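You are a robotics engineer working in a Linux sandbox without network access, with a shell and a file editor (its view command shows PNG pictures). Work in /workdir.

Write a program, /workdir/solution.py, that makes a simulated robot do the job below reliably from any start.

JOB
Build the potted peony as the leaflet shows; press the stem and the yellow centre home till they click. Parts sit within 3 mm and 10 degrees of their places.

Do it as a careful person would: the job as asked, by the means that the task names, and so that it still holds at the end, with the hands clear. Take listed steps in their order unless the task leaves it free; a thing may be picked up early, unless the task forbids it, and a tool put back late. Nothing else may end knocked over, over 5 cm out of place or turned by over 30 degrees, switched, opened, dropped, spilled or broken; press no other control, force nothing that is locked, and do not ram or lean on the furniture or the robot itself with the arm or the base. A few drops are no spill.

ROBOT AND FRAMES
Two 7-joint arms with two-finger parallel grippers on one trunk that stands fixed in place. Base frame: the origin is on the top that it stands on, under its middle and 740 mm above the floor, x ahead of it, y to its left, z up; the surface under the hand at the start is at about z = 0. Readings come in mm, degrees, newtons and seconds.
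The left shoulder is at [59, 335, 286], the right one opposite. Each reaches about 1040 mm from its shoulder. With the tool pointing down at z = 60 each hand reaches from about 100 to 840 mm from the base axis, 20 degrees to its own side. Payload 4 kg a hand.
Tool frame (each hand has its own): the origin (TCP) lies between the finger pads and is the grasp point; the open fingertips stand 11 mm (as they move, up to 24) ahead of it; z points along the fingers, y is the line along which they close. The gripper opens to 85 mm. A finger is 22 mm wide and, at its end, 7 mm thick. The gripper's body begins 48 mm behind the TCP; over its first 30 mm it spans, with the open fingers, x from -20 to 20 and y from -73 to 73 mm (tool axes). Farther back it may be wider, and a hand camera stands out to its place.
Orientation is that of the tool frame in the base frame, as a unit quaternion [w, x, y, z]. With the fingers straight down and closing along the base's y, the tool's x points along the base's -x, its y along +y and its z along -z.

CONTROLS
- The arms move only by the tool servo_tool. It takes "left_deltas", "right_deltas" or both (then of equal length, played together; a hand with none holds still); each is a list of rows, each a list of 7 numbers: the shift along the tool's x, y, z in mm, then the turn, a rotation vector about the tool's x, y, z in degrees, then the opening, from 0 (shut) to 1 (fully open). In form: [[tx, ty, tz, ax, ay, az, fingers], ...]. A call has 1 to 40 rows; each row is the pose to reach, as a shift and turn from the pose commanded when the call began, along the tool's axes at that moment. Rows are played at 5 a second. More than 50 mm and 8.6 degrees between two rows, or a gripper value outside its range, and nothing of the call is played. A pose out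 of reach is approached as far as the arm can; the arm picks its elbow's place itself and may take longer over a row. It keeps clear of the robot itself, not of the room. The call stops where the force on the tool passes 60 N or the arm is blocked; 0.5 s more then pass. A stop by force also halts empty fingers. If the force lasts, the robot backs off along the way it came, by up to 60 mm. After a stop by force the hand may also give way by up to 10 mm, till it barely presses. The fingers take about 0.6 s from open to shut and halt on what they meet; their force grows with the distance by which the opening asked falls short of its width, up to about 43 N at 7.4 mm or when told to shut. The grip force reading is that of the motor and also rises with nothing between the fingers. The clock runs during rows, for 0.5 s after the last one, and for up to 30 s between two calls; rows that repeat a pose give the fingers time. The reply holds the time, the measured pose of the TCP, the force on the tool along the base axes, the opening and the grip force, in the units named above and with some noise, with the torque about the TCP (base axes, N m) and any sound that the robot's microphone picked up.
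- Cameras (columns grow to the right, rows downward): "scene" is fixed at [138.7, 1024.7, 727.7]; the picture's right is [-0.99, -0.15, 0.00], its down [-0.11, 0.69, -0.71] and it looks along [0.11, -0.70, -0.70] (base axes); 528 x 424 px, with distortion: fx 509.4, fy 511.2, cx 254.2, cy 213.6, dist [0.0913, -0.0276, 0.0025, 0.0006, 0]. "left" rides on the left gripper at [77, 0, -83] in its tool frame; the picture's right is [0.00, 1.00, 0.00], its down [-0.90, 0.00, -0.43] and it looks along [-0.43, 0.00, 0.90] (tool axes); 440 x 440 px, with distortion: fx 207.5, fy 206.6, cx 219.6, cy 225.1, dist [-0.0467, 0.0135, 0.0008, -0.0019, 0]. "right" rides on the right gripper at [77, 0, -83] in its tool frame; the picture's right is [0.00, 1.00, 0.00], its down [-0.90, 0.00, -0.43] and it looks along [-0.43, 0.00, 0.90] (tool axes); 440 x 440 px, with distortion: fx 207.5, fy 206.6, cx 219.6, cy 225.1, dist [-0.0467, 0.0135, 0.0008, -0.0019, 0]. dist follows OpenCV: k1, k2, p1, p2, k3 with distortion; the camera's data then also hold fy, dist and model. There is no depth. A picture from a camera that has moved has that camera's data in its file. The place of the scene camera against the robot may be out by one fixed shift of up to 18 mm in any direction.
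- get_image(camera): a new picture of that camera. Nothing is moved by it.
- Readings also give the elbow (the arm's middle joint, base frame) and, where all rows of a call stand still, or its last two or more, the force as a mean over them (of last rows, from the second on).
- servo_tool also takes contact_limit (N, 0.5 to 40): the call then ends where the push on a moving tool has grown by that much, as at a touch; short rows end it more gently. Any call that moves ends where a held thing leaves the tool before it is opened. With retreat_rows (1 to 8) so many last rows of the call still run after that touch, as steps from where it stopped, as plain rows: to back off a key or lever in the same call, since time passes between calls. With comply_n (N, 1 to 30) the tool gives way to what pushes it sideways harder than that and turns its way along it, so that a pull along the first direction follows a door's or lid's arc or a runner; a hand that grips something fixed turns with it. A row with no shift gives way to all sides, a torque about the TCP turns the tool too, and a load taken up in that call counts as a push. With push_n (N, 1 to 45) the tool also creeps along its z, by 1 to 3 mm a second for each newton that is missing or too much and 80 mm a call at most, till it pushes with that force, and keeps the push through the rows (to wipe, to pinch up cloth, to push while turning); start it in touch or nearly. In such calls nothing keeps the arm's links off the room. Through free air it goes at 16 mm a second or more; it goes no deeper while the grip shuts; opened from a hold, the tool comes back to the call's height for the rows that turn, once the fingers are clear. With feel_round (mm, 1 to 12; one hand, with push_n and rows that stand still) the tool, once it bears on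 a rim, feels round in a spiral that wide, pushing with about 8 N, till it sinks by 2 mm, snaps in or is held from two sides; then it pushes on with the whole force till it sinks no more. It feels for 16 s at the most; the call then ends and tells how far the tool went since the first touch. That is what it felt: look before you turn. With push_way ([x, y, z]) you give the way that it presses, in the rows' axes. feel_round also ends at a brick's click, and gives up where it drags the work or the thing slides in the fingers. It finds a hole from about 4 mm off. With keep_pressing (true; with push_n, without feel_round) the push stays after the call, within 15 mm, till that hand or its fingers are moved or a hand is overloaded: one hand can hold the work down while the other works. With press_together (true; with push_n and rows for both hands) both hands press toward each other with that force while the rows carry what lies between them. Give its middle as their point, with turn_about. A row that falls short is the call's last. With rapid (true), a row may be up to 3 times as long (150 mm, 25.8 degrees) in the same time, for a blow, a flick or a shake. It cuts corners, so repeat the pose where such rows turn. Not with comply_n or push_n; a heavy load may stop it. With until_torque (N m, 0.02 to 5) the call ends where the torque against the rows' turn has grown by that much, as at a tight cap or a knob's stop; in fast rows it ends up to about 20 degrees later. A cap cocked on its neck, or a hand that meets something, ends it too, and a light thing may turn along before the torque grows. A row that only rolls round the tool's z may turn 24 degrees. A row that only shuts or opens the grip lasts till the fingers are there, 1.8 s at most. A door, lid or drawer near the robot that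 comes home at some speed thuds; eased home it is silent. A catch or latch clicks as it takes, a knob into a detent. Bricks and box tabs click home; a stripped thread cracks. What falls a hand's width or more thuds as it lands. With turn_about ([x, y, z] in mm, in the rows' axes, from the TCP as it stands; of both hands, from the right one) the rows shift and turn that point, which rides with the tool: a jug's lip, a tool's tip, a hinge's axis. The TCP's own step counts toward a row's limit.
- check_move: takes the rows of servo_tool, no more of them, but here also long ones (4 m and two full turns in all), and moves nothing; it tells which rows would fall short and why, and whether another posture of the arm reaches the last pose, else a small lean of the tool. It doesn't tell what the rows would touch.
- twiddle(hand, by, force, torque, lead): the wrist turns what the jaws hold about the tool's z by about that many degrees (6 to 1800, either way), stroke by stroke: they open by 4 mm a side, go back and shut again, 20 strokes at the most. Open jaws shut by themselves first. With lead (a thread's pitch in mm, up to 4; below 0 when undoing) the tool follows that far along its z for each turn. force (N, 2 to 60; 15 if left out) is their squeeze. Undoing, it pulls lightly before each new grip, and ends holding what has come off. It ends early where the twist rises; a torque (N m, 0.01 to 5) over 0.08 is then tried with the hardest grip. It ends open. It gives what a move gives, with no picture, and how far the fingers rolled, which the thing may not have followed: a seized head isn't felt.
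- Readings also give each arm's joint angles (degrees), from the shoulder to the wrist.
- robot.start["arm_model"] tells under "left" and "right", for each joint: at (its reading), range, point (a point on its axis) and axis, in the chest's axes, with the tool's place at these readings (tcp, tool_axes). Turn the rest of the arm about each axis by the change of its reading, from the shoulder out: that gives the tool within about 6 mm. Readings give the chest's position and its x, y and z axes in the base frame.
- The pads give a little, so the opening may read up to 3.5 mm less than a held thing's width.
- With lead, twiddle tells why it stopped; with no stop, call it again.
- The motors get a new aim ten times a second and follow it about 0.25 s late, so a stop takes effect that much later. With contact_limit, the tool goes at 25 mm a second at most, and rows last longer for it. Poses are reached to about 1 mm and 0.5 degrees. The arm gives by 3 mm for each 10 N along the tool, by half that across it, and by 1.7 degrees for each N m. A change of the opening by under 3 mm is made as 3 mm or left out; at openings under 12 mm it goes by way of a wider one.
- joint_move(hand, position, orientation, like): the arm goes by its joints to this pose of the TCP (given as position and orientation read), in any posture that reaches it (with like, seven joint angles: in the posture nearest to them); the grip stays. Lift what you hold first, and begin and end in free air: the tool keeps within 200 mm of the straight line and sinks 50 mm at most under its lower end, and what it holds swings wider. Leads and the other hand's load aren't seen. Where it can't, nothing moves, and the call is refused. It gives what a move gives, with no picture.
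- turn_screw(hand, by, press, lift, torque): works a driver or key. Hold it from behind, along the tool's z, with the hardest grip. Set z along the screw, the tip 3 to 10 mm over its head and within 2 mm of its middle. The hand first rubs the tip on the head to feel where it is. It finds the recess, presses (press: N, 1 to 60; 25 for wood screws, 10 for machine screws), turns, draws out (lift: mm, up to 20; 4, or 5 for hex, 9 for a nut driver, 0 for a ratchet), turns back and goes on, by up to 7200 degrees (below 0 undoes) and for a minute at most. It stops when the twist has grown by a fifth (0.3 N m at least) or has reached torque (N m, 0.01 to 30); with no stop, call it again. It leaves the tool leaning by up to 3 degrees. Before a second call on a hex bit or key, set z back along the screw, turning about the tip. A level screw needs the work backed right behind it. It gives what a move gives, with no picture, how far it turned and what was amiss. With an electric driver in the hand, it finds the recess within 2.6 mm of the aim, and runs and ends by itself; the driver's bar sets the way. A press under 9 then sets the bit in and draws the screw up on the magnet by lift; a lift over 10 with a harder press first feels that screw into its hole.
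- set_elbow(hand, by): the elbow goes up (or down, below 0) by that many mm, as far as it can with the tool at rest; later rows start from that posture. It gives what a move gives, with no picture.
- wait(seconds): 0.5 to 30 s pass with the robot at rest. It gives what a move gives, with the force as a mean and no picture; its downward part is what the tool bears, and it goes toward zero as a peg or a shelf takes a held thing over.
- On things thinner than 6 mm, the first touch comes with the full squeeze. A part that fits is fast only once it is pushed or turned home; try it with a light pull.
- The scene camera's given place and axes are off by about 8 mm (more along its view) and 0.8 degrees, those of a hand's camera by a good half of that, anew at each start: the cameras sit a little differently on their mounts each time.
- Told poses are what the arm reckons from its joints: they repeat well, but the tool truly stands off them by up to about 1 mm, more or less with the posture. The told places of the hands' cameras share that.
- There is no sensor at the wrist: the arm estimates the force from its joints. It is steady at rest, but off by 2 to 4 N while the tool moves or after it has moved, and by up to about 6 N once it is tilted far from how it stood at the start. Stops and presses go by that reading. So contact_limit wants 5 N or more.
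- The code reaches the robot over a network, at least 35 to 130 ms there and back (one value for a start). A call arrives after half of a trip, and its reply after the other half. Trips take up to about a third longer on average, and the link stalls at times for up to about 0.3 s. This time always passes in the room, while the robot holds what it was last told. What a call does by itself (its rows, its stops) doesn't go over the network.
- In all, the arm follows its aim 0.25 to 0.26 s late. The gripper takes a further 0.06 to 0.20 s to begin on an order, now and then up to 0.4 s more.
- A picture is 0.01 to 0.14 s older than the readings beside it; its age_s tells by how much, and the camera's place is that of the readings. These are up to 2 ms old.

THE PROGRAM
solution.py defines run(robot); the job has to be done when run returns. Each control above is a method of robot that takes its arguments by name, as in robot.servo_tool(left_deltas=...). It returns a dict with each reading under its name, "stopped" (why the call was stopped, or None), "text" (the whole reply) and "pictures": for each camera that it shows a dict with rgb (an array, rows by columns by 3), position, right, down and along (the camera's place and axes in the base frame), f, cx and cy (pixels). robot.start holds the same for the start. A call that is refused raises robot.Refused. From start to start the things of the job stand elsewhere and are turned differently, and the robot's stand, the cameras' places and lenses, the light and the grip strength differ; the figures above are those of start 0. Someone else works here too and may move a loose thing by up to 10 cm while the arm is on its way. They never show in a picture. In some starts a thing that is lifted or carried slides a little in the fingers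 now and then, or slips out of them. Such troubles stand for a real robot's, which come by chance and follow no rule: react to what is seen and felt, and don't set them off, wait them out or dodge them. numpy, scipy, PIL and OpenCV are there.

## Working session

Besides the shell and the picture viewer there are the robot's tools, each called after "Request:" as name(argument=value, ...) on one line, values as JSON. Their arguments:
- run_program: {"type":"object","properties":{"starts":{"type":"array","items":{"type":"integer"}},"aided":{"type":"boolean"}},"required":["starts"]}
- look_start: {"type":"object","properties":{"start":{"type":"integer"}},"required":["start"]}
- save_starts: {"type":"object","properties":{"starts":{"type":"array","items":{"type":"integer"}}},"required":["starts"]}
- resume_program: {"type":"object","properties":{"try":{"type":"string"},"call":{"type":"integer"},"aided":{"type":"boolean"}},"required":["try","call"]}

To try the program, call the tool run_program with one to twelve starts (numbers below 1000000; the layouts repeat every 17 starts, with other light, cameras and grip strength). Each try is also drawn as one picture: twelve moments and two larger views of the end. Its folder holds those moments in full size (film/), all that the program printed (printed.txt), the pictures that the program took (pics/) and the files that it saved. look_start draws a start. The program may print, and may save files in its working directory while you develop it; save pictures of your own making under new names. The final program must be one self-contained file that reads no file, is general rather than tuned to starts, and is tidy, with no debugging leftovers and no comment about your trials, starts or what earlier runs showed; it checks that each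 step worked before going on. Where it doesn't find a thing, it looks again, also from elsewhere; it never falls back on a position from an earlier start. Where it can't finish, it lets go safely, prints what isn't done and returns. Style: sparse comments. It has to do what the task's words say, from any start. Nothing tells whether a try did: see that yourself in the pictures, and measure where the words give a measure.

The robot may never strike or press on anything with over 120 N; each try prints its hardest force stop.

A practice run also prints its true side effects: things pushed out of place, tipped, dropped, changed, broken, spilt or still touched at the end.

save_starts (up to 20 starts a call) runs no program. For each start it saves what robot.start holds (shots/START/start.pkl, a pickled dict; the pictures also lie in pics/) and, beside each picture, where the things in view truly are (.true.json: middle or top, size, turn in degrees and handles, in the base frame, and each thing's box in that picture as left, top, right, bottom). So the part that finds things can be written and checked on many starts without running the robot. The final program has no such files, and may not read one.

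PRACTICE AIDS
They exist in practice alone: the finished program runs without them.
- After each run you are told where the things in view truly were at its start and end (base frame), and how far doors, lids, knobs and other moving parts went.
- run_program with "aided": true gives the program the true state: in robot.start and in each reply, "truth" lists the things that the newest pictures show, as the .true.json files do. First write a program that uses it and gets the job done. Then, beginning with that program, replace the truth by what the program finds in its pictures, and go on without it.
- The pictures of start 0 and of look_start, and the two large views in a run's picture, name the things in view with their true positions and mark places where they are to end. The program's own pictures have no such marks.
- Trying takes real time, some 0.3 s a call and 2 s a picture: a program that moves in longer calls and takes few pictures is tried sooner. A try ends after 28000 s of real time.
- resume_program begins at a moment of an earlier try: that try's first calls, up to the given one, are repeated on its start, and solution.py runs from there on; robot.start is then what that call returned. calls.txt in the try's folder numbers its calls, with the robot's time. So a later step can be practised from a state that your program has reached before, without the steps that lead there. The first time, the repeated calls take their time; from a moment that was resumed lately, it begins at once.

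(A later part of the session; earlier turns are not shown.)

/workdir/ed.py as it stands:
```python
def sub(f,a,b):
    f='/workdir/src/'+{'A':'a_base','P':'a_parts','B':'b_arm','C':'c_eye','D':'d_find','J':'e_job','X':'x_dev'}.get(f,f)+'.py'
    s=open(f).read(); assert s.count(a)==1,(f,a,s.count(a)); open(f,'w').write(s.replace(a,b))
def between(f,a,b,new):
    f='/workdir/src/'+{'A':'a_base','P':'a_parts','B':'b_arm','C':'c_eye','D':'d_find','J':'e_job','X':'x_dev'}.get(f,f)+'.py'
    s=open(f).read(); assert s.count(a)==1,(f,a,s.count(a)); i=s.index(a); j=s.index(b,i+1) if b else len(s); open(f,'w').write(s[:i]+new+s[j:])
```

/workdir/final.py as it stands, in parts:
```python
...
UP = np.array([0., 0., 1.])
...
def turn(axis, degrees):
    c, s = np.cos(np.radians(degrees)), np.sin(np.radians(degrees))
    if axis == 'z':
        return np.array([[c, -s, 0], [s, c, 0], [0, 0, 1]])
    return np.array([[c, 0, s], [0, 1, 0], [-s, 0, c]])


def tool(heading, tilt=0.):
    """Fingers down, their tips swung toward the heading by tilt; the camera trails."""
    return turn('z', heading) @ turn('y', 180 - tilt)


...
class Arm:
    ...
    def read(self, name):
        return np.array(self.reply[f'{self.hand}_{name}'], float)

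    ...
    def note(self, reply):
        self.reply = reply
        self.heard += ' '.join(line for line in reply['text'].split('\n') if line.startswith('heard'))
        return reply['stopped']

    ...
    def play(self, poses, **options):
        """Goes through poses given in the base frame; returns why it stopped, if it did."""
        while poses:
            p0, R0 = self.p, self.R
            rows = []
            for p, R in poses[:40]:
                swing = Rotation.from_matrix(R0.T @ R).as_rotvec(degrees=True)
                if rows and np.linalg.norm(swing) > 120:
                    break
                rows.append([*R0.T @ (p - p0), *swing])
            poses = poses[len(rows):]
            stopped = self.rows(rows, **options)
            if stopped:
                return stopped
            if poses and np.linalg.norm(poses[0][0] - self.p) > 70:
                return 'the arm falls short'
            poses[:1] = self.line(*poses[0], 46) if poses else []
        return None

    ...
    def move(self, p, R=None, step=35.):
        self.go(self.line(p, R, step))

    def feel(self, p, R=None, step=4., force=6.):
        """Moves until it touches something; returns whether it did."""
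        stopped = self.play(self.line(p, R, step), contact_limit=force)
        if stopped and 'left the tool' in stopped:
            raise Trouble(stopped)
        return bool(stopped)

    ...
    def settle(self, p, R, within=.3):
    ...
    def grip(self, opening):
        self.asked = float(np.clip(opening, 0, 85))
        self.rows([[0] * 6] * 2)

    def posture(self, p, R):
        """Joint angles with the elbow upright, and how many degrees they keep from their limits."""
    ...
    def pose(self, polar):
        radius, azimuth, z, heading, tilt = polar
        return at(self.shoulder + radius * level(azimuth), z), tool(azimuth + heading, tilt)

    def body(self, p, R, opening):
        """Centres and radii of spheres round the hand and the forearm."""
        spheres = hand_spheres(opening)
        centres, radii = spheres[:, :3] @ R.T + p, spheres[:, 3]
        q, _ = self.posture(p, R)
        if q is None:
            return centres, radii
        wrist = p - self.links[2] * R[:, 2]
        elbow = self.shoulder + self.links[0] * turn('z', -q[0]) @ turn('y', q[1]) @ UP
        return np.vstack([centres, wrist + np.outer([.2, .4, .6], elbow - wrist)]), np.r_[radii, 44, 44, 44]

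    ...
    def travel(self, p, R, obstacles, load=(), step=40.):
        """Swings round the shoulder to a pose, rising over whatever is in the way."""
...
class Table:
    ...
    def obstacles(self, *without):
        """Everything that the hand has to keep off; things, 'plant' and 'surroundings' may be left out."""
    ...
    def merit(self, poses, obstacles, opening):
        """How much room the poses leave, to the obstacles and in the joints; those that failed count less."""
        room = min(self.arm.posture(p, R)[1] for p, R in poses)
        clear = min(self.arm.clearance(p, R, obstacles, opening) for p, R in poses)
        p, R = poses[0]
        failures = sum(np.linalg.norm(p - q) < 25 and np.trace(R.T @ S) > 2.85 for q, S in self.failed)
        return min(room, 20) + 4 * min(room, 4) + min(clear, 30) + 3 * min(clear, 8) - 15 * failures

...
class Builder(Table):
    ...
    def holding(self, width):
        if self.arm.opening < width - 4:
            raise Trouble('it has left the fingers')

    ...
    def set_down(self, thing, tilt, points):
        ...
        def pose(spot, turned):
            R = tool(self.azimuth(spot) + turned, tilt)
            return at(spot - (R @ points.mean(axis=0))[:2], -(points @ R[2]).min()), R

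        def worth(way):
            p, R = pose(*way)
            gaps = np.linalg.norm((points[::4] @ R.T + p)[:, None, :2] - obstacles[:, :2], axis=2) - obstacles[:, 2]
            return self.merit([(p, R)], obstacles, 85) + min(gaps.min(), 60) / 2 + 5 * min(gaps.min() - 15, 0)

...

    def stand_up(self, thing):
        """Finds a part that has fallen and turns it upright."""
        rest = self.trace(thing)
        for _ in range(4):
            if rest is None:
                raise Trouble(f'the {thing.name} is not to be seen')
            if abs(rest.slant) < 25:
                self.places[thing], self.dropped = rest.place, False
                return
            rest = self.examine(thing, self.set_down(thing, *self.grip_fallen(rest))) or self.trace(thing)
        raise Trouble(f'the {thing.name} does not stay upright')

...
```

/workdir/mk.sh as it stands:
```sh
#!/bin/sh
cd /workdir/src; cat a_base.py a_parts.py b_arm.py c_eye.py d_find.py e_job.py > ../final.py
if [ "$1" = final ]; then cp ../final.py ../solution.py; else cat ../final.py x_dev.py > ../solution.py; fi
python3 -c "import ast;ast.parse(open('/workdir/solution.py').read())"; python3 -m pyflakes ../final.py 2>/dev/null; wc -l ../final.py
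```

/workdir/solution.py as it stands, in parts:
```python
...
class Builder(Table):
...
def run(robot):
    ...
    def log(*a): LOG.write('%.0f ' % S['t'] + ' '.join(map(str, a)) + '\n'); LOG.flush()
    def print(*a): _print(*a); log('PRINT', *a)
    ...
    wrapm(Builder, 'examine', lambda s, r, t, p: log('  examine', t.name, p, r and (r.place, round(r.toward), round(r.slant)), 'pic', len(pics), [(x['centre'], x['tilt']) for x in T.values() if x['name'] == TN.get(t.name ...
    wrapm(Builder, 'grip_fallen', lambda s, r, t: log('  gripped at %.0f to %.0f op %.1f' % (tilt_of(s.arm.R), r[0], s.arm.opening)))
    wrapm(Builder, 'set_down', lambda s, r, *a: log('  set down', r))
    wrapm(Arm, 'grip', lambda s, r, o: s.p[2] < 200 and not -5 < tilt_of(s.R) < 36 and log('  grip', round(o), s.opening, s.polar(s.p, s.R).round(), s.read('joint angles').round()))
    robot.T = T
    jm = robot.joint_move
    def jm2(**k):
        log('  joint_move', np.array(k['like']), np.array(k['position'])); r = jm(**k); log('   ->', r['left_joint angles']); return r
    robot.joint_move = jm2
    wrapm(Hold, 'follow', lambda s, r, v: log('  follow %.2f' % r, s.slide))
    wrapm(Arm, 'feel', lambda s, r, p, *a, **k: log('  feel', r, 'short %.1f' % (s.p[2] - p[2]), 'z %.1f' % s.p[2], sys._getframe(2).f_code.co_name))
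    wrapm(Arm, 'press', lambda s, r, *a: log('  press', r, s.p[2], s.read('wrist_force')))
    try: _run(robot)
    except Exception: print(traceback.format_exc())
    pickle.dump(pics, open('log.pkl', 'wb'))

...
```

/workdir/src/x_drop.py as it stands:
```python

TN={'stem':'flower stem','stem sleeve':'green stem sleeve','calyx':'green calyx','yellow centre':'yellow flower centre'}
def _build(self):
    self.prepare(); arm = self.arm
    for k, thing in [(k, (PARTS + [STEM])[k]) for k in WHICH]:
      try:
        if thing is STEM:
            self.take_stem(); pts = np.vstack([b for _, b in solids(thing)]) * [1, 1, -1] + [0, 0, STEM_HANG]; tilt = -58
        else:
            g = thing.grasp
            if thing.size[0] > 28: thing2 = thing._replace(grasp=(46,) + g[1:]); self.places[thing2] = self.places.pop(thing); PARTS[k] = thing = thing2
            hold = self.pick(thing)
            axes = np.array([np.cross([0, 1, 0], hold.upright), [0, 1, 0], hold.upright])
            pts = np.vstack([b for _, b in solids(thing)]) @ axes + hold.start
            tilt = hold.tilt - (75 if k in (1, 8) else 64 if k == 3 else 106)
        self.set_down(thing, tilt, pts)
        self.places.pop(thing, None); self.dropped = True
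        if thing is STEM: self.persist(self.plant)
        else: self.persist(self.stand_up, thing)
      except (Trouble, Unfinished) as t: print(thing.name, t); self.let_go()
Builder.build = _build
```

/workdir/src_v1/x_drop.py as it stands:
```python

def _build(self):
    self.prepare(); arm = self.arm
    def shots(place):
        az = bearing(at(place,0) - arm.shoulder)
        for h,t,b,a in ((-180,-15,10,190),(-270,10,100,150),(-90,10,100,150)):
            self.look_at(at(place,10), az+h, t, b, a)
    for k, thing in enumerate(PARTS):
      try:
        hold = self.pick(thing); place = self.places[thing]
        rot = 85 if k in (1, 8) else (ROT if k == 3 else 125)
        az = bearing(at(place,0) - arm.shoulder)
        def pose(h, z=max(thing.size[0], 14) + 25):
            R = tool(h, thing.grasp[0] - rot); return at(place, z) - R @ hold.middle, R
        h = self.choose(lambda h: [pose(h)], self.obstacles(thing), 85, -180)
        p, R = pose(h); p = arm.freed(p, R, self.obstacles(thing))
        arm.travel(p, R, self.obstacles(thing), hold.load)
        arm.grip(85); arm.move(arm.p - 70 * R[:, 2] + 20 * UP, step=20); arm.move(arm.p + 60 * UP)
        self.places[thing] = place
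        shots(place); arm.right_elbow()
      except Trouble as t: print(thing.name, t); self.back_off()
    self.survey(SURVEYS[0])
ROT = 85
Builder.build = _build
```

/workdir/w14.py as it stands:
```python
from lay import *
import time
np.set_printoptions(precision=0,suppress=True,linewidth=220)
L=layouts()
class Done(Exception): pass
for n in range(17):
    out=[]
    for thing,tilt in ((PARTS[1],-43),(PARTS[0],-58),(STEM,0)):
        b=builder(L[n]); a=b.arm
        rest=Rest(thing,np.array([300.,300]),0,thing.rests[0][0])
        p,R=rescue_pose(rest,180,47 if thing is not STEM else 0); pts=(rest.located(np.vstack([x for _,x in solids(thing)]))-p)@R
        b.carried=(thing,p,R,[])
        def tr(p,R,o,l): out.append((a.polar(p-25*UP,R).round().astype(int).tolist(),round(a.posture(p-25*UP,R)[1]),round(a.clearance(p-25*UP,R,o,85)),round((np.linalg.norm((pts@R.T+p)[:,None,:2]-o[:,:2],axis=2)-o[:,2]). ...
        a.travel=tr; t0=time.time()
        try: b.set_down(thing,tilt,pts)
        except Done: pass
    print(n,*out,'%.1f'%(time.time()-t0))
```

```bash
cd /workdir && cut -c1-200 runs/018_start38/log.txt | grep -v 'pick$\|heading'; echo; cut -c1-200 runs/018_start43/log.txt | grep -v 'pick$\|heading'
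```

```text
47 prepared [ 4.1  0.5 -1.5  0.1  0.1  0. ] {'stem holder': [500.0, 398.0], 'pot': [340.0, 199.0], 'large petal': [526.0, 65.0], 'medium peta': [279.0, 372.0], 'small petal': [278.0, 612.0], 'calyx': 
51   joint_move [-54.8   2.8   0.  141.4 -16.1  38.3 -68.4] [216.6 459.7 146.2]
51    -> [-51.4, 2.8, 3.9, 141.5, -16.3, 38.6, -67.5]
65 picked stem sleeve [192.5 483.9] w 16.8 tilt 35 foot [12.8  0.  35.8] pic 15
75   feel False short -0.1 z 26.3 set_down
76   grip 27 26.7 [400. -45.  26. -97. -40.] [  84.   50.   16.  112.   40.   42. -144.]
79   set down [360.  60.]
114   examine stem sleeve [358.8  62.5] None pic 24 [([296.0, 22.0, 8.0], 90)]
153   examine stem sleeve [296.7  21.8] (array([296.6,  21.6]), 37, 90) pic 33 [([296.0, 22.0, 8.0], 90)]
163   feel False short 0.1 z 26.2 grip_fallen
165   grip 0 15.6 [389. -50.  26. -92.  47.] [ 27.  55.  10. 104. -52.  66. -15.]
166   gripped at 47 to -43 op 15.6
176   feel False short 0.6 z 30.8 set_down
177   grip 26 26.1 [400. -44.  30. -97. -43.] [ 102.   58.   43.  112.    8.   35. -116.]
179   set down [360.  60.]
195   examine stem sleeve [360.  60.] (array([359.4,  60.7]), 2, 2) pic 36 [([296.0, 22.0, 8.0], 90)]
200   joint_move [-38.1  14.6   0.  128.7 -12.5  42.9 -47.7] [296.4 457.1 136.2]
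200    -> [-37.8, 14.5, 0.2, 128.7, -12.2, 43.0, -48.0]
213 picked calyx [293.1 492.9] w 17.1 tilt 30 foot [24.3  0.  46.9] pic 39
225   feel False short -0.8 z 36.9 set_down
226   grip 27 26.7 [ 341.   31.   37. -284.  -34.] [-92.  66. -61. 111.  32.  49.  92.]
229   set down [360. 480.]
263   examine calyx [357.2 477.4] (array([358.9, 473.5]), 106, 57) pic 48 [([294.0, 493.0, 15.0], 0)]
274   feel False short -0.2 z 38.4 grip_fallen
277   gripped at 33 to -24 op 51.9
289   feel True short 2.9 z 37.9 set_down
290   grip 62 62.4 [ 338.   29.   38. -282.  -24.] [-91.  92. -96. 117.  71.  80.  48.]
293   set down [360. 480.]
302   examine calyx [360. 480.] (array([359.5, 479.5]), 1, -1) pic 51 [([294.0, 493.0, 15.0], 0)]
308   joint_move [-15.7  23.5   0.  122.6 -17.9  35.1 -73.9] [405.5 370.1 106. ]
308    -> [-15.0, 23.4, 1.2, 122.6, -18.1, 35.4, -73.2]
323 picked yellow centre [398.8 403.3] w 23.7 tilt 30 foot [11.8  0.  34.4] pic 54
335   feel False short 0.6 z 25.3 set_down
336   grip 34 33.9 [ 454.   25.   24. -262.  -45.] [-90.  85. -74.  99.  44.  49.  70.]
339   set down [480. 510.]
373   examine yellow centre [477.5 507.5] (array([478. , 507.6]), 126, 80) pic 63 [([399.0, 403.0, 13.0], 0)]
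383   feel False short -0.0 z 31.0 grip_fallen
385   gripped at 33 to -47 op 23.1
398   feel True short 2.9 z 28.3 set_down
399   grip 33 33.3 [ 454.   25.   28. -262.  -46.] [-92.  98. -89.  98.  60.  62.  60.]
402   set down [480. 510.]
412   examine yellow centre [480. 510.] (array([478.6, 511.3]), 11, 0) pic 66 [([399.0, 403.0, 13.0], 0)]
420   joint_move [ 63.9  17.8   0.  125.8 -10.4  43.5 -39.8] [148.3  62.  128.3]
420    -> [63.0, 17.9, -1.2, 125.7, -9.5, 43.4, -40.8]
434   grip 0 18.0 [ 311.  -64.   35. -132.   46.] [ 42.  55.  -5.  98. -18.  70. -17.]
435 picked small leaf ring [182.3  52.4] w 18.0 tilt 46 foot [17.1  0.  32.9] pic 69
446   feel False short 0.3 z 53.9 set_down
447   grip 28 27.9 [423. -34.  54. -76. -60.] [  89.   75.   52.   83.   -2.   72. -119.]
450   set down [420. 120.]
485   examine small leaf ring [416.2 106.3] (array([417.2, 106.2]), 2, 180) pic 78 [([183.0, 56.0, 11.0], 0)]
500   feel True short 3.1 z 41.2 grip_fallen
502   grip 0 16.8 [ 420.  -33.   43. -277.   47.] [ 68.  52.   7. 105.  47.  55.  29.]
503   gripped at 47 to -58 op 16.8
516   feel True short 4.1 z 56.2 set_down
518   grip 27 26.7 [424. -34.  56. -76. -58.] [ 96.  86.  74.  85. -24.  76. -99.]
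521   set down [420. 120.]
537   examine small leaf ring [420. 120.] (array([415. ,  69.3]), -7, 0) pic 81 [([183.0, 56.0, 11.0], 0)]
543   joint_move [ -39.5   33.1    0.    97.6  -13.3   46.  -105.5] [470.2 601.6 128.7]
543    -> [-38.7, 33.0, 1.5, 97.8, -14.6, 46.2, -104.2]
554   grip 0 17.7 [471.  38.  35. -65.  46.] [-88.  58. -32. 110. -43.  28. -46.]
556 picked large leaf ring [440.5 616.7] w 17.7 tilt 46 foot [17.3  0.  32.9] pic 84
568   feel False short 0.2 z 74.0 set_down
570   grip 28 27.3 [ 498.   41.   74. -283.  -60.] [-92.  94. -83.  65.  30.  86.  96.]
574   set down [450. 630.]
610   examine large leaf ring [443.3 671.3] (array([443.6, 671. ]), -1, 180) pic 93 [([441.0, 616.0, 11.0], 0)]
627   feel False short 2.7 z 40.8 grip_fallen
629   grip 0 16.8 [ 507.   41.   43. -321.   47.] [-51.  63. -49. 122. 113.  82.  26.]
630   gripped at 47 to -58 op 16.8
639   feel False short 0.1 z 72.2 set_down
640   grip 27 26.7 [ 498.   41.   72. -283.  -58.] [-92.  92. -82.  66.  30.  84.  97.]
644   set down [450. 630.]
656   examine large leaf ring [450. 630.] (array([433.1, 677.9]), 11, 0) pic 96 [([441.0, 616.0, 11.0], 0)]
662   joint_move [-10.9  14.5   0.   99.6  -0.1  65.8 -73.9] [445.8 403.2 255.2]
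662    -> [-10.2, 14.5, 1.1, 99.6, -0.4, 65.8, -73.3]
675   feel False short -0.2 z 174.8 take_stem
690   feel False short 0.3 z 92.2 set_down
692   grip 18 17.7 [ 423.   52.   92. -290.  -58.] [-108.   85.  -74.   78.   23.   82.  102.]
696   set down [360. 600.]
732   examine stem [349.7 614.3] (array([347.7, 617.9]), 122, 91) pic 107 [([498.0, 398.0, 104.0], 0)]
748   feel False short -0.6 z 25.1 grip_fallen
751   gripped at -0 to 0 op 8.1
759   feel False short 1.0 z 25.3 set_down
765   set down [180.  60.]
765 PRINT Again: the stem lay awkwardly
769   joint_move [50.2  1.7  0.  96.9 -0.  81.4 -0. ] [267.   81.3 349.9]
769    -> [43.0, 2.0, -7.6, 96.6, 0.5, 81.4, -0.4]
810   examine stem [192.8  61.8] (array([195.1,  62.7]), 14, 91) pic 116 [([498.0, 398.0, 104.0], 0)]
826   feel False short -0.0 z 25.7 grip_fallen
828   gripped at -0 to 0 op 8.1
836   feel True short 1.2 z 26.0 set_down
842   set down [180.  60.]
842 PRINT Again: the stem lay awkwardly
846   joint_move [ 48.5  -2.3   0.  100.9   0.   81.4   0. ] [254.6 109.3 349.8]
846    -> [32.4, -1.7, -15.3, 100.3, -0.4, 81.6, 0.8]
883   examine stem [191.3  66.3] (array([193.9,  68.4]), 34, 91) pic 125 [([498.0, 398.0, 104.0], 0)]
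899   feel False short 0.4 z 26.1 grip_fallen
901   gripped at 0 to 0 op 8.1
908   feel True short 1.0 z 25.9 set_down
914   set down [180.  60.]
914 PRINT Again: the stem lay awkwardly
918   joint_move [50.2  1.7  0.  96.9 -0.  81.4 -0. ] [266.8  81.6 350. ]
918    -> [36.9, 2.3, -13.7, 96.3, 0.6, 81.7, -0.2]
958   examine stem [192.7  62.1] (array([195.4,  63.3]), 14, 91) pic 134 [([498.0, 398.0, 104.0], 0)]
969   feel False short 0.6 z 26.3 grip_fallen
972   gripped at -0 to 0 op 8.1
978   feel False short 0.8 z 26.1 set_down
984   set down [180.  60.]
984 PRINT Again: the stem lay awkwardly
1023   examine stem [192.5  63.6] (array([195.2,  65. ]), 14, 91) pic 143 [([498.0, 398.0, 104.0], 0)]
1034   feel False short -1.1 z 26.8 grip_fallen
1037   gripped at 33 to -58 op 8.1
1043   socket (array([339.8, 199.3,  82. ]), array([-42.9,   2.5, 163.8])) pic 145
1054   feel True short 12.9 z 230.3 plant
1059   !! [328.8, 181.3, 228.3] 8.1  ['heard: snap']
1059   press True 228.3 [-0.9 -2.3 25.1]
1062 PRINT The peony is built.

48 prepared [-2.1  1.8 -7.9  0.1 -0.5 -0.1] {'stem holder': [358.0, 395.0], 'pot': [396.0, 246.0], 'large petal': [465.0, 83.0], 'medium peta': [169.0, 90.0], 'calyx': [228.0, 481.0], 'small petal': [
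65 picked stem sleeve [390.1  -6.8] w 16.8 tilt 35 foot [12.1  0.  36.6] pic 15
75   feel False short 0.2 z 27.7 set_down
76   grip 27 26.7 [ 450.  -46.   28. -282.  -40.] [ -5.  72. -57.  88.  21.  59. 102.]
79   set down [360.   0.]
117   examine stem sleeve [358.2   1.6] (array([357.4,   1. ]), 32, 90) pic 24 [([358.0, 1.0, 8.0], 90)]
127   feel False short -1.1 z 26.7 grip_fallen
129   gripped at 33 to -57 op 15.5
138   feel True short 0.5 z 24.0 set_down
139   grip 26 26.0 [471. -47.  24. -78. -57.] [  64.   70.  -17.   74.   54.   92. -158.]
142   set down [390.  -0.]
158   examine stem sleeve [390.  -0.] (array([389.9,   1.3]), -3, 0) pic 27 [([391.0, 1.0, 15.0], 0)]
165   joint_move [-45.7   7.5   0.  138.1 -12.6  40.4 -46.9] [233.8 445.6 138.6]
165    -> [-45.4, 7.4, 0.7, 138.1, -12.6, 40.6, -46.3]
179 picked calyx [228.  480.9] w 18.1 tilt 30 foot [23.4  0.  47.7] pic 30
191   feel False short -0.1 z 38.7 set_down
192   grip 28 28.4 [367. -46.  39. -76. -34.] [  56.   48.  -17.  107.   45.   61. -164.]
195   set down [330.  90.]
229   examine calyx [331.7  90.2] (array([333.8,  92.3]), 238, 56) pic 39 [([334.0, 93.0, 15.0], 63)]
244   feel False short -1.2 z 37.1 grip_fallen
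247   gripped at 33 to -23 op 51.9
258   feel True short 3.7 z 39.4 set_down
259   grip 62 62.4 [359. -43.  39. -98. -23.] [  54.   38.  -12.  122.   54.   38. -150.]
262   set down [330.  90.]
276   examine calyx [330.  90.] (array([327.4,  89.6]), 3, 0) pic 42 [([328.0, 90.0, 15.0], 0)]
284   joint_move [ 37.   14.6   0.  139.   14.4  33.6  36.4] [254.2 237.2 106.7]
284    -> [34.5, 14.7, -2.4, 138.8, 15.2, 34.0, 36.1]
297 picked yellow centre [256.6 202.9] w 23.9 tilt 30 foot [11.   0.  34.8] pic 45
308   feel True short 1.7 z 27.2 set_down
309   grip 34 34.4 [ 369.  -53.   27. -282.  -45.] [ -5.  68. -51. 101.  12.  53. 113.]
311   set down [270.  30.]
350   examine yellow centre [265.  35.] (array([263.8,  35.9]), 34, 84) pic 54 [([264.0, 35.0, 12.0], 84)]
360   feel False short -0.1 z 28.0 grip_fallen
361   grip 0 23.9 [359. -53.  28. -93.  47.] [-18.  82. -70. 107.  37.  53. -95.]
362   gripped at 47 to -37 op 23.9
370   !! [318.3, -16.6, 65.5] 23.9 stopped in row 10 (left hand): the arm was blocked (upper arm on something outside); the commanded pose is now []
370 PRINT Again: stopped in row 10 (left hand): the arm was blocked (upper arm on something outside); the commanded pose is now the measured one
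380   feel True short 4.6 z 27.6 let_go
381   grip 32 32.3 [358. -53.  28. -93.  47.] [-12.  71. -55. 108.  16.  45. -75.]
385   joint_move [52.6  6.7  0.  91.6  0.  81.8  0. ] [278.3  44.  349.4]
385    -> [49.2, 7.0, -3.7, 91.2, 0.4, 82.0, -0.2]
424   examine yellow centre [262.5  35. ] (array([261.3,  36.3]), 35, 82) pic 63 [([262.0, 36.0, 12.0], 84)]
433   feel False short 0.2 z 28.7 grip_fallen
435   grip 0 23.9 [356. -53.  29. -92.  47.] [ 14.  54. -10. 110. -39.  53. -24.]
436   gripped at 47 to -35 op 23.9
448   feel False short 1.4 z 31.8 set_down
450   grip 34 34.4 [ 431.  -54.   30. -262.  -36.] [ -5.  69. -61. 106.  33.  39.  75.]
452   set down [300. -30.]
461   examine yellow centre [300. -30.] (array([299.1, -31. ]), 7, 0) pic 66 [([301.0, -31.0, 13.0], 0)]
475   grip 0 16.8 [430. -65.  35. -75.  46.] [ 13.  58. -33. 110. -30.  34. -48.]
476 picked small leaf ring [229.5 -68.4] w 16.8 tilt 46 foot [16.7  0.  32.5] pic 69
490   feel False short 0.8 z 54.4 set_down
491   grip 27 26.7 [ 436.  -61.   54. -283.  -60.] [  2.  97. -85.  78.  36.  81.  93.]
495   set down [240. -60.]
532   examine small leaf ring [245.9 -61.7] (array([245.2, -61.7]), -1, 180) pic 78 [([247.0, -65.0, 11.0], 180)]
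542   feel False short 0.6 z 39.7 grip_fallen
544   grip 0 17.2 [432. -64.  42. -76.  40.] [  -2.   76.  -70.  109.   44.   40. -118.]
545   gripped at 40 to -58 op 17.2
553   !! [272.4, -52.4, 84.2] 17.2 stopped in row 12 (left hand): the arm was blocked (upper arm on something outside); the commanded pose is now []
553 PRINT Again: stopped in row 12 (left hand): the arm was blocked (upper arm on something outside); the commanded pose is now the measured one
563   feel True short 5.1 z 41.9 let_go
564   grip 25 25.2 [431. -64.  42. -76.  40.] [  6.  61. -50. 109.   5.  30. -84.]
568   joint_move [63.9 16.4  0.  79.1  0.  84.5  0. ] [249.7 -57.8 350. ]
568    -> [63.1, 16.5, -0.9, 78.8, 0.3, 84.8, -0.4]
608   examine small leaf ring [245. -62.] (array([244.1, -61.6]), -3, 180) pic 87 [([246.0, -65.0, 11.0], 180)]
623   feel False short 0.2 z 39.3 grip_fallen
624   grip 0 17.2 [ 435.  -66.   42. -254.   40.] [ 78.  55. -15.  90.  44.  73.  22.]
626   gripped at 40 to -58 op 17.2
635   feel False short 1.0 z 56.2 set_down
637   grip 27 26.7 [ 436.  -62.   55. -284.  -58.] [  6.  82. -61.  80.  13.  73. 111.]
640   set down [240. -60.]
650   examine small leaf ring [240. -60.] (array([271.2, -59.3]), -9, 0) pic 90 [([274.0, -63.0, 11.0], 0)]
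665   grip 0 18.1 [ 428.   27.   36. -286.   46.] [ 10.  51.  10. 111.  55.  47.  27.]
667 picked large leaf ring [438.6 536.6] w 18.1 tilt 46 foot [17.3  0.  33.5] pic 93
679   feel False short -0.6 z 73.5 set_down
680   grip 28 28.0 [439.  24.  74. -96. -60.] [ 49.  89.  80.  99. -30.  58. -82.]
685   set down [450. 540.]
717   examine large leaf ring [466.5 530.5] (array([465.9, 530.1]), 14, 180) pic 102 [([467.0, 530.0, 11.0], 180)]
732   feel True short 4.0 z 42.1 grip_fallen
734   grip 0 16.8 [ 449.   25.   44. -295.   47.] [ 40.  63.  53. 115.   3.  22.  81.]
736   gripped at 47 to -58 op 16.8
748   feel False short 0.6 z 72.9 set_down
750   grip 27 26.7 [438.  24.  73. -96. -58.] [ 50. 100.  95. 100. -47.  68. -67.]
754   set down [450. 540.]
768   examine large leaf ring [450. 540.] (array([459.6, 627.7]), 8, 180) pic 105 [([460.0, 627.0, 11.0], 180)]
783   feel False short 2.2 z 40.3 grip_fallen
785   grip 0 16.4 [ 494.   36.   42. -306.   48.] [ 24.  62.  50. 116.  28.  11.  66.]
786   gripped at 47 to -58 op 16.4
799   feel False short -0.5 z 71.3 set_down
800   grip 26 26.5 [438.  24.  71. -96. -58.] [ 50. 100.  95. 100. -47.  68. -67.]
804   set down [450. 540.]
818   examine large leaf ring [450. 540.] (array([435.7, 634. ]), 12, 180) pic 108 [([437.0, 634.0, 11.0], 180)]
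834   feel False short 1.4 z 39.5 grip_fallen
835   grip 0 16.4 [ 478.   38.   42. -308.   47.] [ 24.  61.  51. 120.  38.   7.  57.]
837   gripped at 47 to -58 op 16.4
851   feel False short -0.4 z 72.2 set_down
852   grip 26 26.5 [438.  24.  72. -96. -58.] [ 50. 100.  95. 100. -47.  68. -67.]
855   !! [484.6, 431.4, 125.3] 26.5  ['heard: thud, thud']
856   set down [450. 540.]
872   examine large leaf ring [450. 540.] None pic 111 [([492.0, 795.0, -729.0], 0)]
904 PRINT Again: the large leaf ring is not to be seen
912   joint_move [-49.5  11.7   0.   82.3  -0.   86.   -0. ] [318.9 633.6 366.6]
912    -> [-50.1, 11.7, -0.4, 82.3, -0.1, 86.1, 0.0]
947 PRINT Again: the large leaf ring is not to be seen
986 PRINT Again: the large leaf ring is not to be seen
993   joint_move [-49.6  11.7   0.   82.   -0.   86.3  -0. ] [318.5 634.3 367.9]
993    -> [-50.9, 11.8, -1.2, 82.0, 0.1, 86.2, 0.0]
1031 PRINT Again: the large leaf ring is not to be seen
1069 PRINT Again: the large leaf ring is not to be seen
1078   joint_move [-49.6  11.6   0.   82.3   0.   86.1   0. ] [317.9 633.2 367.2]
1078    -> [-52.4, 11.8, -3.6, 82.1, 1.0, 86.3, -1.0]
1113 PRINT Again: the large leaf ring is not to be seen
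1154 PRINT Again: the large leaf ring is not to be seen
1162   joint_move [-49.5  11.7   0.   82.5   0.   85.8   0. ] [318.5 633.4 365.4]
1162    -> [-52.3, 12.0, -3.3, 82.2, 0.8, 86.0, -0.8]
1199 PRINT Again: the large leaf ring is not to be seen
1238 PRINT Again: the large leaf ring is not to be seen
1246   joint_move [-49.5  11.6   0.   82.5   0.   85.9  -0. ] [318.7 632.7 366.1]
1246    -> [-51.9, 11.7, -2.9, 82.4, 0.7, 85.9, -0.3]
1282 PRINT Again: the large leaf ring is not to be seen
1290 PRINT large leaf ring a step keeps failing
1300   joint_move [-11.   10.    0.  105.6  -0.4  64.1 -77.4] [411.9 396.9 255.2]
1300    -> [-12.7, 10.2, -2.0, 105.4, 0.3, 64.3, -77.9]
1310   feel False short -1.1 z 173.9 take_stem
1321   feel False short 0.1 z 92.0 set_down
1322   grip 18 17.6 [436.  19.  92. -90. -59.] [  24.   57.   19.   94.   37.   68. -143.]
1327   set down [450. 540.]
1360   examine stem [455.7 519.3] (array([457. , 516.9]), 288, 91) pic 242 [([457.0, 516.0, 6.0], 91)]
1375   feel False short -0.4 z 26.8 grip_fallen
1376   grip 0 8.0 [ 437.   14.   26. -266.   40.] [-20.  67. -51.  96.  74.  91.   9.]
1378   gripped at 40 to -51 op 8.0
1386   socket (array([396.3, 245.9,  82. ]), array([-54. ,   1.6, 160.5])) pic 244
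1396   feel True short 13.3 z 234.1 plant
1400   !! [386.4, 226.2, 232.3] 8.0  ['heard: snap']
1400   press True 232.3 [ 0.3 -0.2 16.4]
1403 PRINT The peony is built.
```

View /workdir/runs/018_start43/film.png

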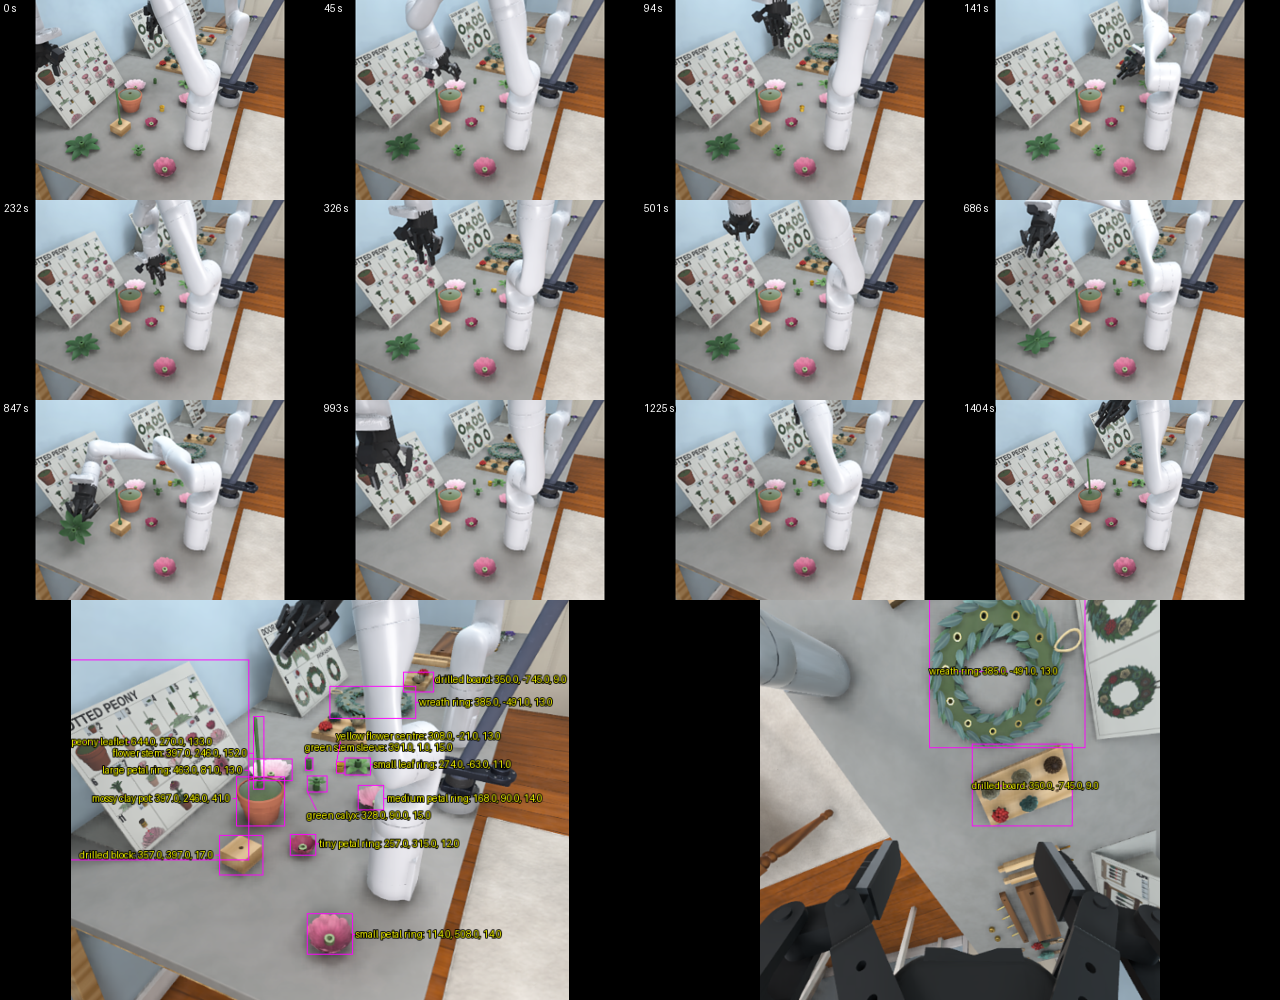

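```bash
cd /workdir && cat > t.py <<'E'
from ed import *
sub('B',"if rows and np.linalg.norm(swing) > 120:","if rows and np.linalg.norm(swing) > 60:")
sub('B','''                return stopped
            if poses and np''','''                return stopped
            self.raise_elbow()
            if poses and np''')
sub('B','''    def body(self, p, R, opening):''','''    def elbow(self, q):
        return self.shoulder + self.links[0] * turn('z', -q[0]) @ turn('y', q[1]) @ UP

    def raise_elbow(self):
        """Brings the elbow back up where the tool's turns have swung it low."""
        q, _ = self.posture(self.p, self.R)
        sag = 0 if q is None else self.elbow(q)[2] - self.read('elbow')[2]
        if sag > 40:
            try:
                self.note(self.robot.set_elbow(hand=self.hand, by=sag))
            except self.robot.Refused:
                pass

    def body(self, p, R, opening):''')
sub('B','''        elbow = self.shoulder + self.links[0] * turn('z', -q[0]) @ turn('y', q[1]) @ UP
        return np.vstack([centres, wrist + np.outer([.2, .4, .6], elbow - wrist)])''','''        return np.vstack([centres, wrist + np.outer([.2, .4, .6], self.elbow(q) - wrist)])''')
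between('J','        def worth(way):','    def stand_up','''        def away(p, R):
            return p + (2 * thing.size[0] + 15) * (tilt < 0) * np.cross(R[:, 1], UP) + 20 * UP, R

        def worth(way):
            p, R = pose(*way)
            regrips = [(p, R @ turn('z', half) @ turn('y', -40)) for half in (0, 180) if tilt == 0]
            gaps = np.linalg.norm((points[::4] @ R.T + p)[:, None, :2] - obstacles[:, :2], axis=2) - obstacles[:, 2]
            return (self.merit([(p, R), away(p, R), *regrips], obstacles, 60)
                    + min(gaps.min(), 60) / 2 + 5 * min(gaps.min() - 15, 0))

        spots = np.unique([np.round((a + b) / 60) * 30 for a in self.spots for b in self.spots], axis=0)
        spot, turned = max(((spot, turned) for spot in spots for turned in (-280, -260, -100, -80)), key=worth)
        p, R = pose(spot, turned)
        self.failed.append((p, R))
        arm.travel(p + 25 * UP, R, obstacles, self.carried[3])
        arm.settle(p + 20 * UP, R)
        self.holding(9)
        arm.feel(p - UP, R, force=5)
        self.carried = None
        arm.grip(arm.opening + 10)
        arm.move(*away(arm.p, R), step=8)
        arm.move(arm.p + 50 * UP)
        return spot

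''')
sub('X',"    robot.joint_move = jm2\n","""    robot.joint_move = jm2
    se = robot.set_elbow
    def se2(**k):
        a = sys._getframe(1).f_locals['self']; b = (a.read('joint angles'), a.read('elbow')[2], a.p); t0 = S['t']; r = se(**k)
        log('  set_elbow %.0f' % k['by'], b[0].round(), '->', np.round(r[a.hand + '_joint angles']), 'rise %.0f shift %.1f dt %.1f' % (r[a.hand + '_elbow'][2] - b[1], np.linalg.norm(r[a.hand + '_position'] - b[2]), r['t'] - t0)); return r
    robot.set_elbow = se2
""")
E
python3 t.py && ./mk.sh && cat src/x_drop.py >> solution.py && echo "WHICH=[8,2,0,9]" >> solution.py; python3 - <<'E'
exec(open('/workdir/final.py').read())
R=tool(30,-58); print(np.cross(R[:,1],UP),R[:,2]); print(np.allclose(tool(30)@turn('y',-40),tool(30,40)),np.allclose(tool(30)@turn('z',180)@turn('y',-40),tool(210,40)))
E
python3 w14.py | cut -c1-200
```

```text
1472 ../final.py
[ 0.8660254  0.5       -0.       ] [-0.73443119 -0.42402405 -0.52991926]
True True
0 ([395, -35, 31, -77, -43], 5, 41, 36) ([451, 46, 75, -283, -58], 9, 98, 59) ([352, 71, 26, -115, 0], 31, 8, 60) 0.3
1 ([436, -36, 31, -78, -43], 9, 22, 62) ([466, 30, 75, -263, -58], 8, 81, 58) ([402, 41, 26, -113, 0], 43, 28, 15) 0.4
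2 ([453, -39, 31, -78, -43], 11, 39, 107) ([455, -40, 75, -77, -58], 10, 62, 62) ([474, -48, 26, -249, 0], 62, 20, 50) 0.6
3 ([385, -42, 31, -283, -43], 4, 36, 103) ([465, 43, 75, -263, -58], 8, 46, 39) ([276, 68, 26, -99, 0], 11, 55, 28) 0.4
4 ([407, -44, 31, -78, -43], 6, 46, 76) ([488, 41, 75, -263, -58], 11, 66, 71) ([398, -55, 26, -267, 0], 42, 13, 49) 0.3
5 ([573, -53, 31, -98, -43], 27, 31, 95) ([395, 26, 75, -284, -58], 3, 84, 47) ([269, 19, 26, -99, 0], 9, -4, 12) 0.4
6 ([407, -50, 31, -78, -43], 6, 24, 59) ([451, 46, 75, -283, -58], 9, 101, 59) ([369, 66, 26, -114, 0], 35, 23, 29) 0.3
7 ([398, -79, 31, -282, -43], 5, 26, 74) ([406, -9, 75, -284, -58], 4, 31, 25) ([313, -35, 26, -243, 0], 21, 7, 25) 0.9
8 ([395, 60, 31, -283, -43], 5, 10, 28) ([463, 48, 75, -263, -58], 7, 95, 56) ([346, -56, 26, -245, 0], 29, 18, 22) 0.3
9 ([449, -50, 31, -78, -43], 11, 32, 65) ([439, 32, 75, -263, -58], 4, 95, 60) ([306, 58, 26, -117, 0], 19, 32, 19) 0.5
10 ([412, 56, 31, -282, -43], 6, 18, 48) ([465, 43, 75, -263, -58], 8, 69, 36) ([369, -52, 26, -246, 0], 35, 62, 79) 0.4
11 ([411, 20, 31, -282, -43], 6, 24, 49) ([463, 48, 75, -263, -58], 7, 94, 65) ([376, 73, 26, -114, 0], 37, 17, 24) 0.3
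12 ([388, -49, 31, -283, -43], 4, 14, 46) ([381, 32, 75, -284, -58], 1, 112, 77) ([312, 49, 26, -117, 0], 20, 32, 25) 0.3
13 ([434, -18, 31, -98, -43], 7, 17, 50) ([465, 43, 75, -263, -58], 8, 78, 38) ([387, -62, 26, -247, 0], 40, 50, 30) 0.4
14 ([393, -25, 31, -77, -43], 4, 16, 63) ([355, 35, 75, -284, -58], -1, 60, 67) ([338, -53, 26, -265, 0], 27, 16, 42) 0.4
15 ([365, -44, 31, -77, -43], 1, 30, 50) ([406, 17, 75, -284, -58], 4, 70, 27) ([443, -48, 26, -268, 0], 54, -1, 14) 0.3
16 ([395, 35, 31, -283, -43], 5, 13, 41) ([463, 48, 75, -263, -58], 7, 64, 70) ([298, -44, 26, -243, 0], 17, 33, 44) 0.3
```

Request:
run_program(starts=[43], aided=true)

```text
start 43: the program ran to its end; ended at 386 s after 274 calls; force stops 0; side effects: none; picture: runs/019_start43/film.png
truly, at the start (base frame, mm): mossy clay pot middle [397.0, 246.0, 41.0], turned 46.0 degrees; large leaf ring middle [440.0, 536.0, 11.0], turned -169.0 degrees; green stem sleeve middle [391.0, -7.0, 15.0], turned -95.0 degrees; small leaf ring middle [230.0, -65.0, 11.0], turned 110.0 degrees; green calyx middle [229.0, 481.0, 15.0], turned -37.0 degrees; large petal ring middle [463.0, 81.0, 13.0], turned -84.0 degrees; medium petal ring middle [168.0, 90.0, 14.0], turned -127.0 degrees; small petal ring middle [114.0, 508.0, 14.0], turned -112.0 degrees; tiny petal ring middle [257.0, 315.0, 12.0], turned -74.0 degrees; flower stem middle [358.0, 397.0, 104.0], turned -99.0 degrees; yellow flower centre middle [257.0, 203.0, 13.0], turned 39.0 degrees; teal succulent middle [350.0, -197.0, 25.0], turned -16.0 degrees; red berry cluster middle [428.0, -197.0, 26.0], turned 58.0 degrees; drilled block middle [358.0, 397.0, 17.0], turned -99.0 degrees; teal succulent middle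 [272.0, -197.0, 25.0], turned -90.0 degrees; peony leaflet middle [644.0, 270.0, 133.0], turned -90.0 degrees
truly, at the end (base frame, mm): mossy clay pot middle [397.0, 246.0, 41.0], turned 46.0 degrees; large leaf ring middle [440.0, 536.0, 11.0], turned -169.0 degrees; green stem sleeve middle [391.0, -7.0, 15.0], turned -95.0 degrees; small leaf ring middle [235.0, -53.0, 11.0], turned 126.0 degrees; green calyx middle [229.0, 481.0, 15.0], turned -37.0 degrees; large petal ring middle [463.0, 81.0, 13.0], turned -84.0 degrees; medium petal ring middle [168.0, 90.0, 14.0], turned -127.0 degrees; small petal ring middle [114.0, 508.0, 14.0], turned -112.0 degrees; tiny petal ring middle [257.0, 315.0, 12.0], turned -74.0 degrees; flower stem middle [397.0, 246.0, 152.0], turned 53.0 degrees; yellow flower centre middle [300.0, -29.0, 13.0], turned 160.0 degrees; wreath ring middle [385.0, -491.0, 13.0], turned -90.0 degrees; drilled board middle [350.0, -745.0, 9.0], turned -90.0 degrees; peony leaflet middle [644.0, 270.0, 133.0], turned -90.0 degrees; drilled block middle [358.0, 397.0, 17.0], turned -99.0 degrees
Again: the arm falls short
Again: the arm falls short
Again: the arm falls short
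Again: the arm falls short
Again: the arm falls short
Again: the arm falls short
Again: the arm falls short
Again: the arm falls short
Again: the arm falls short
Again: the arm falls short
small leaf ring a step keeps failing
large leaf ring the arm falls short
The peony is built.
```

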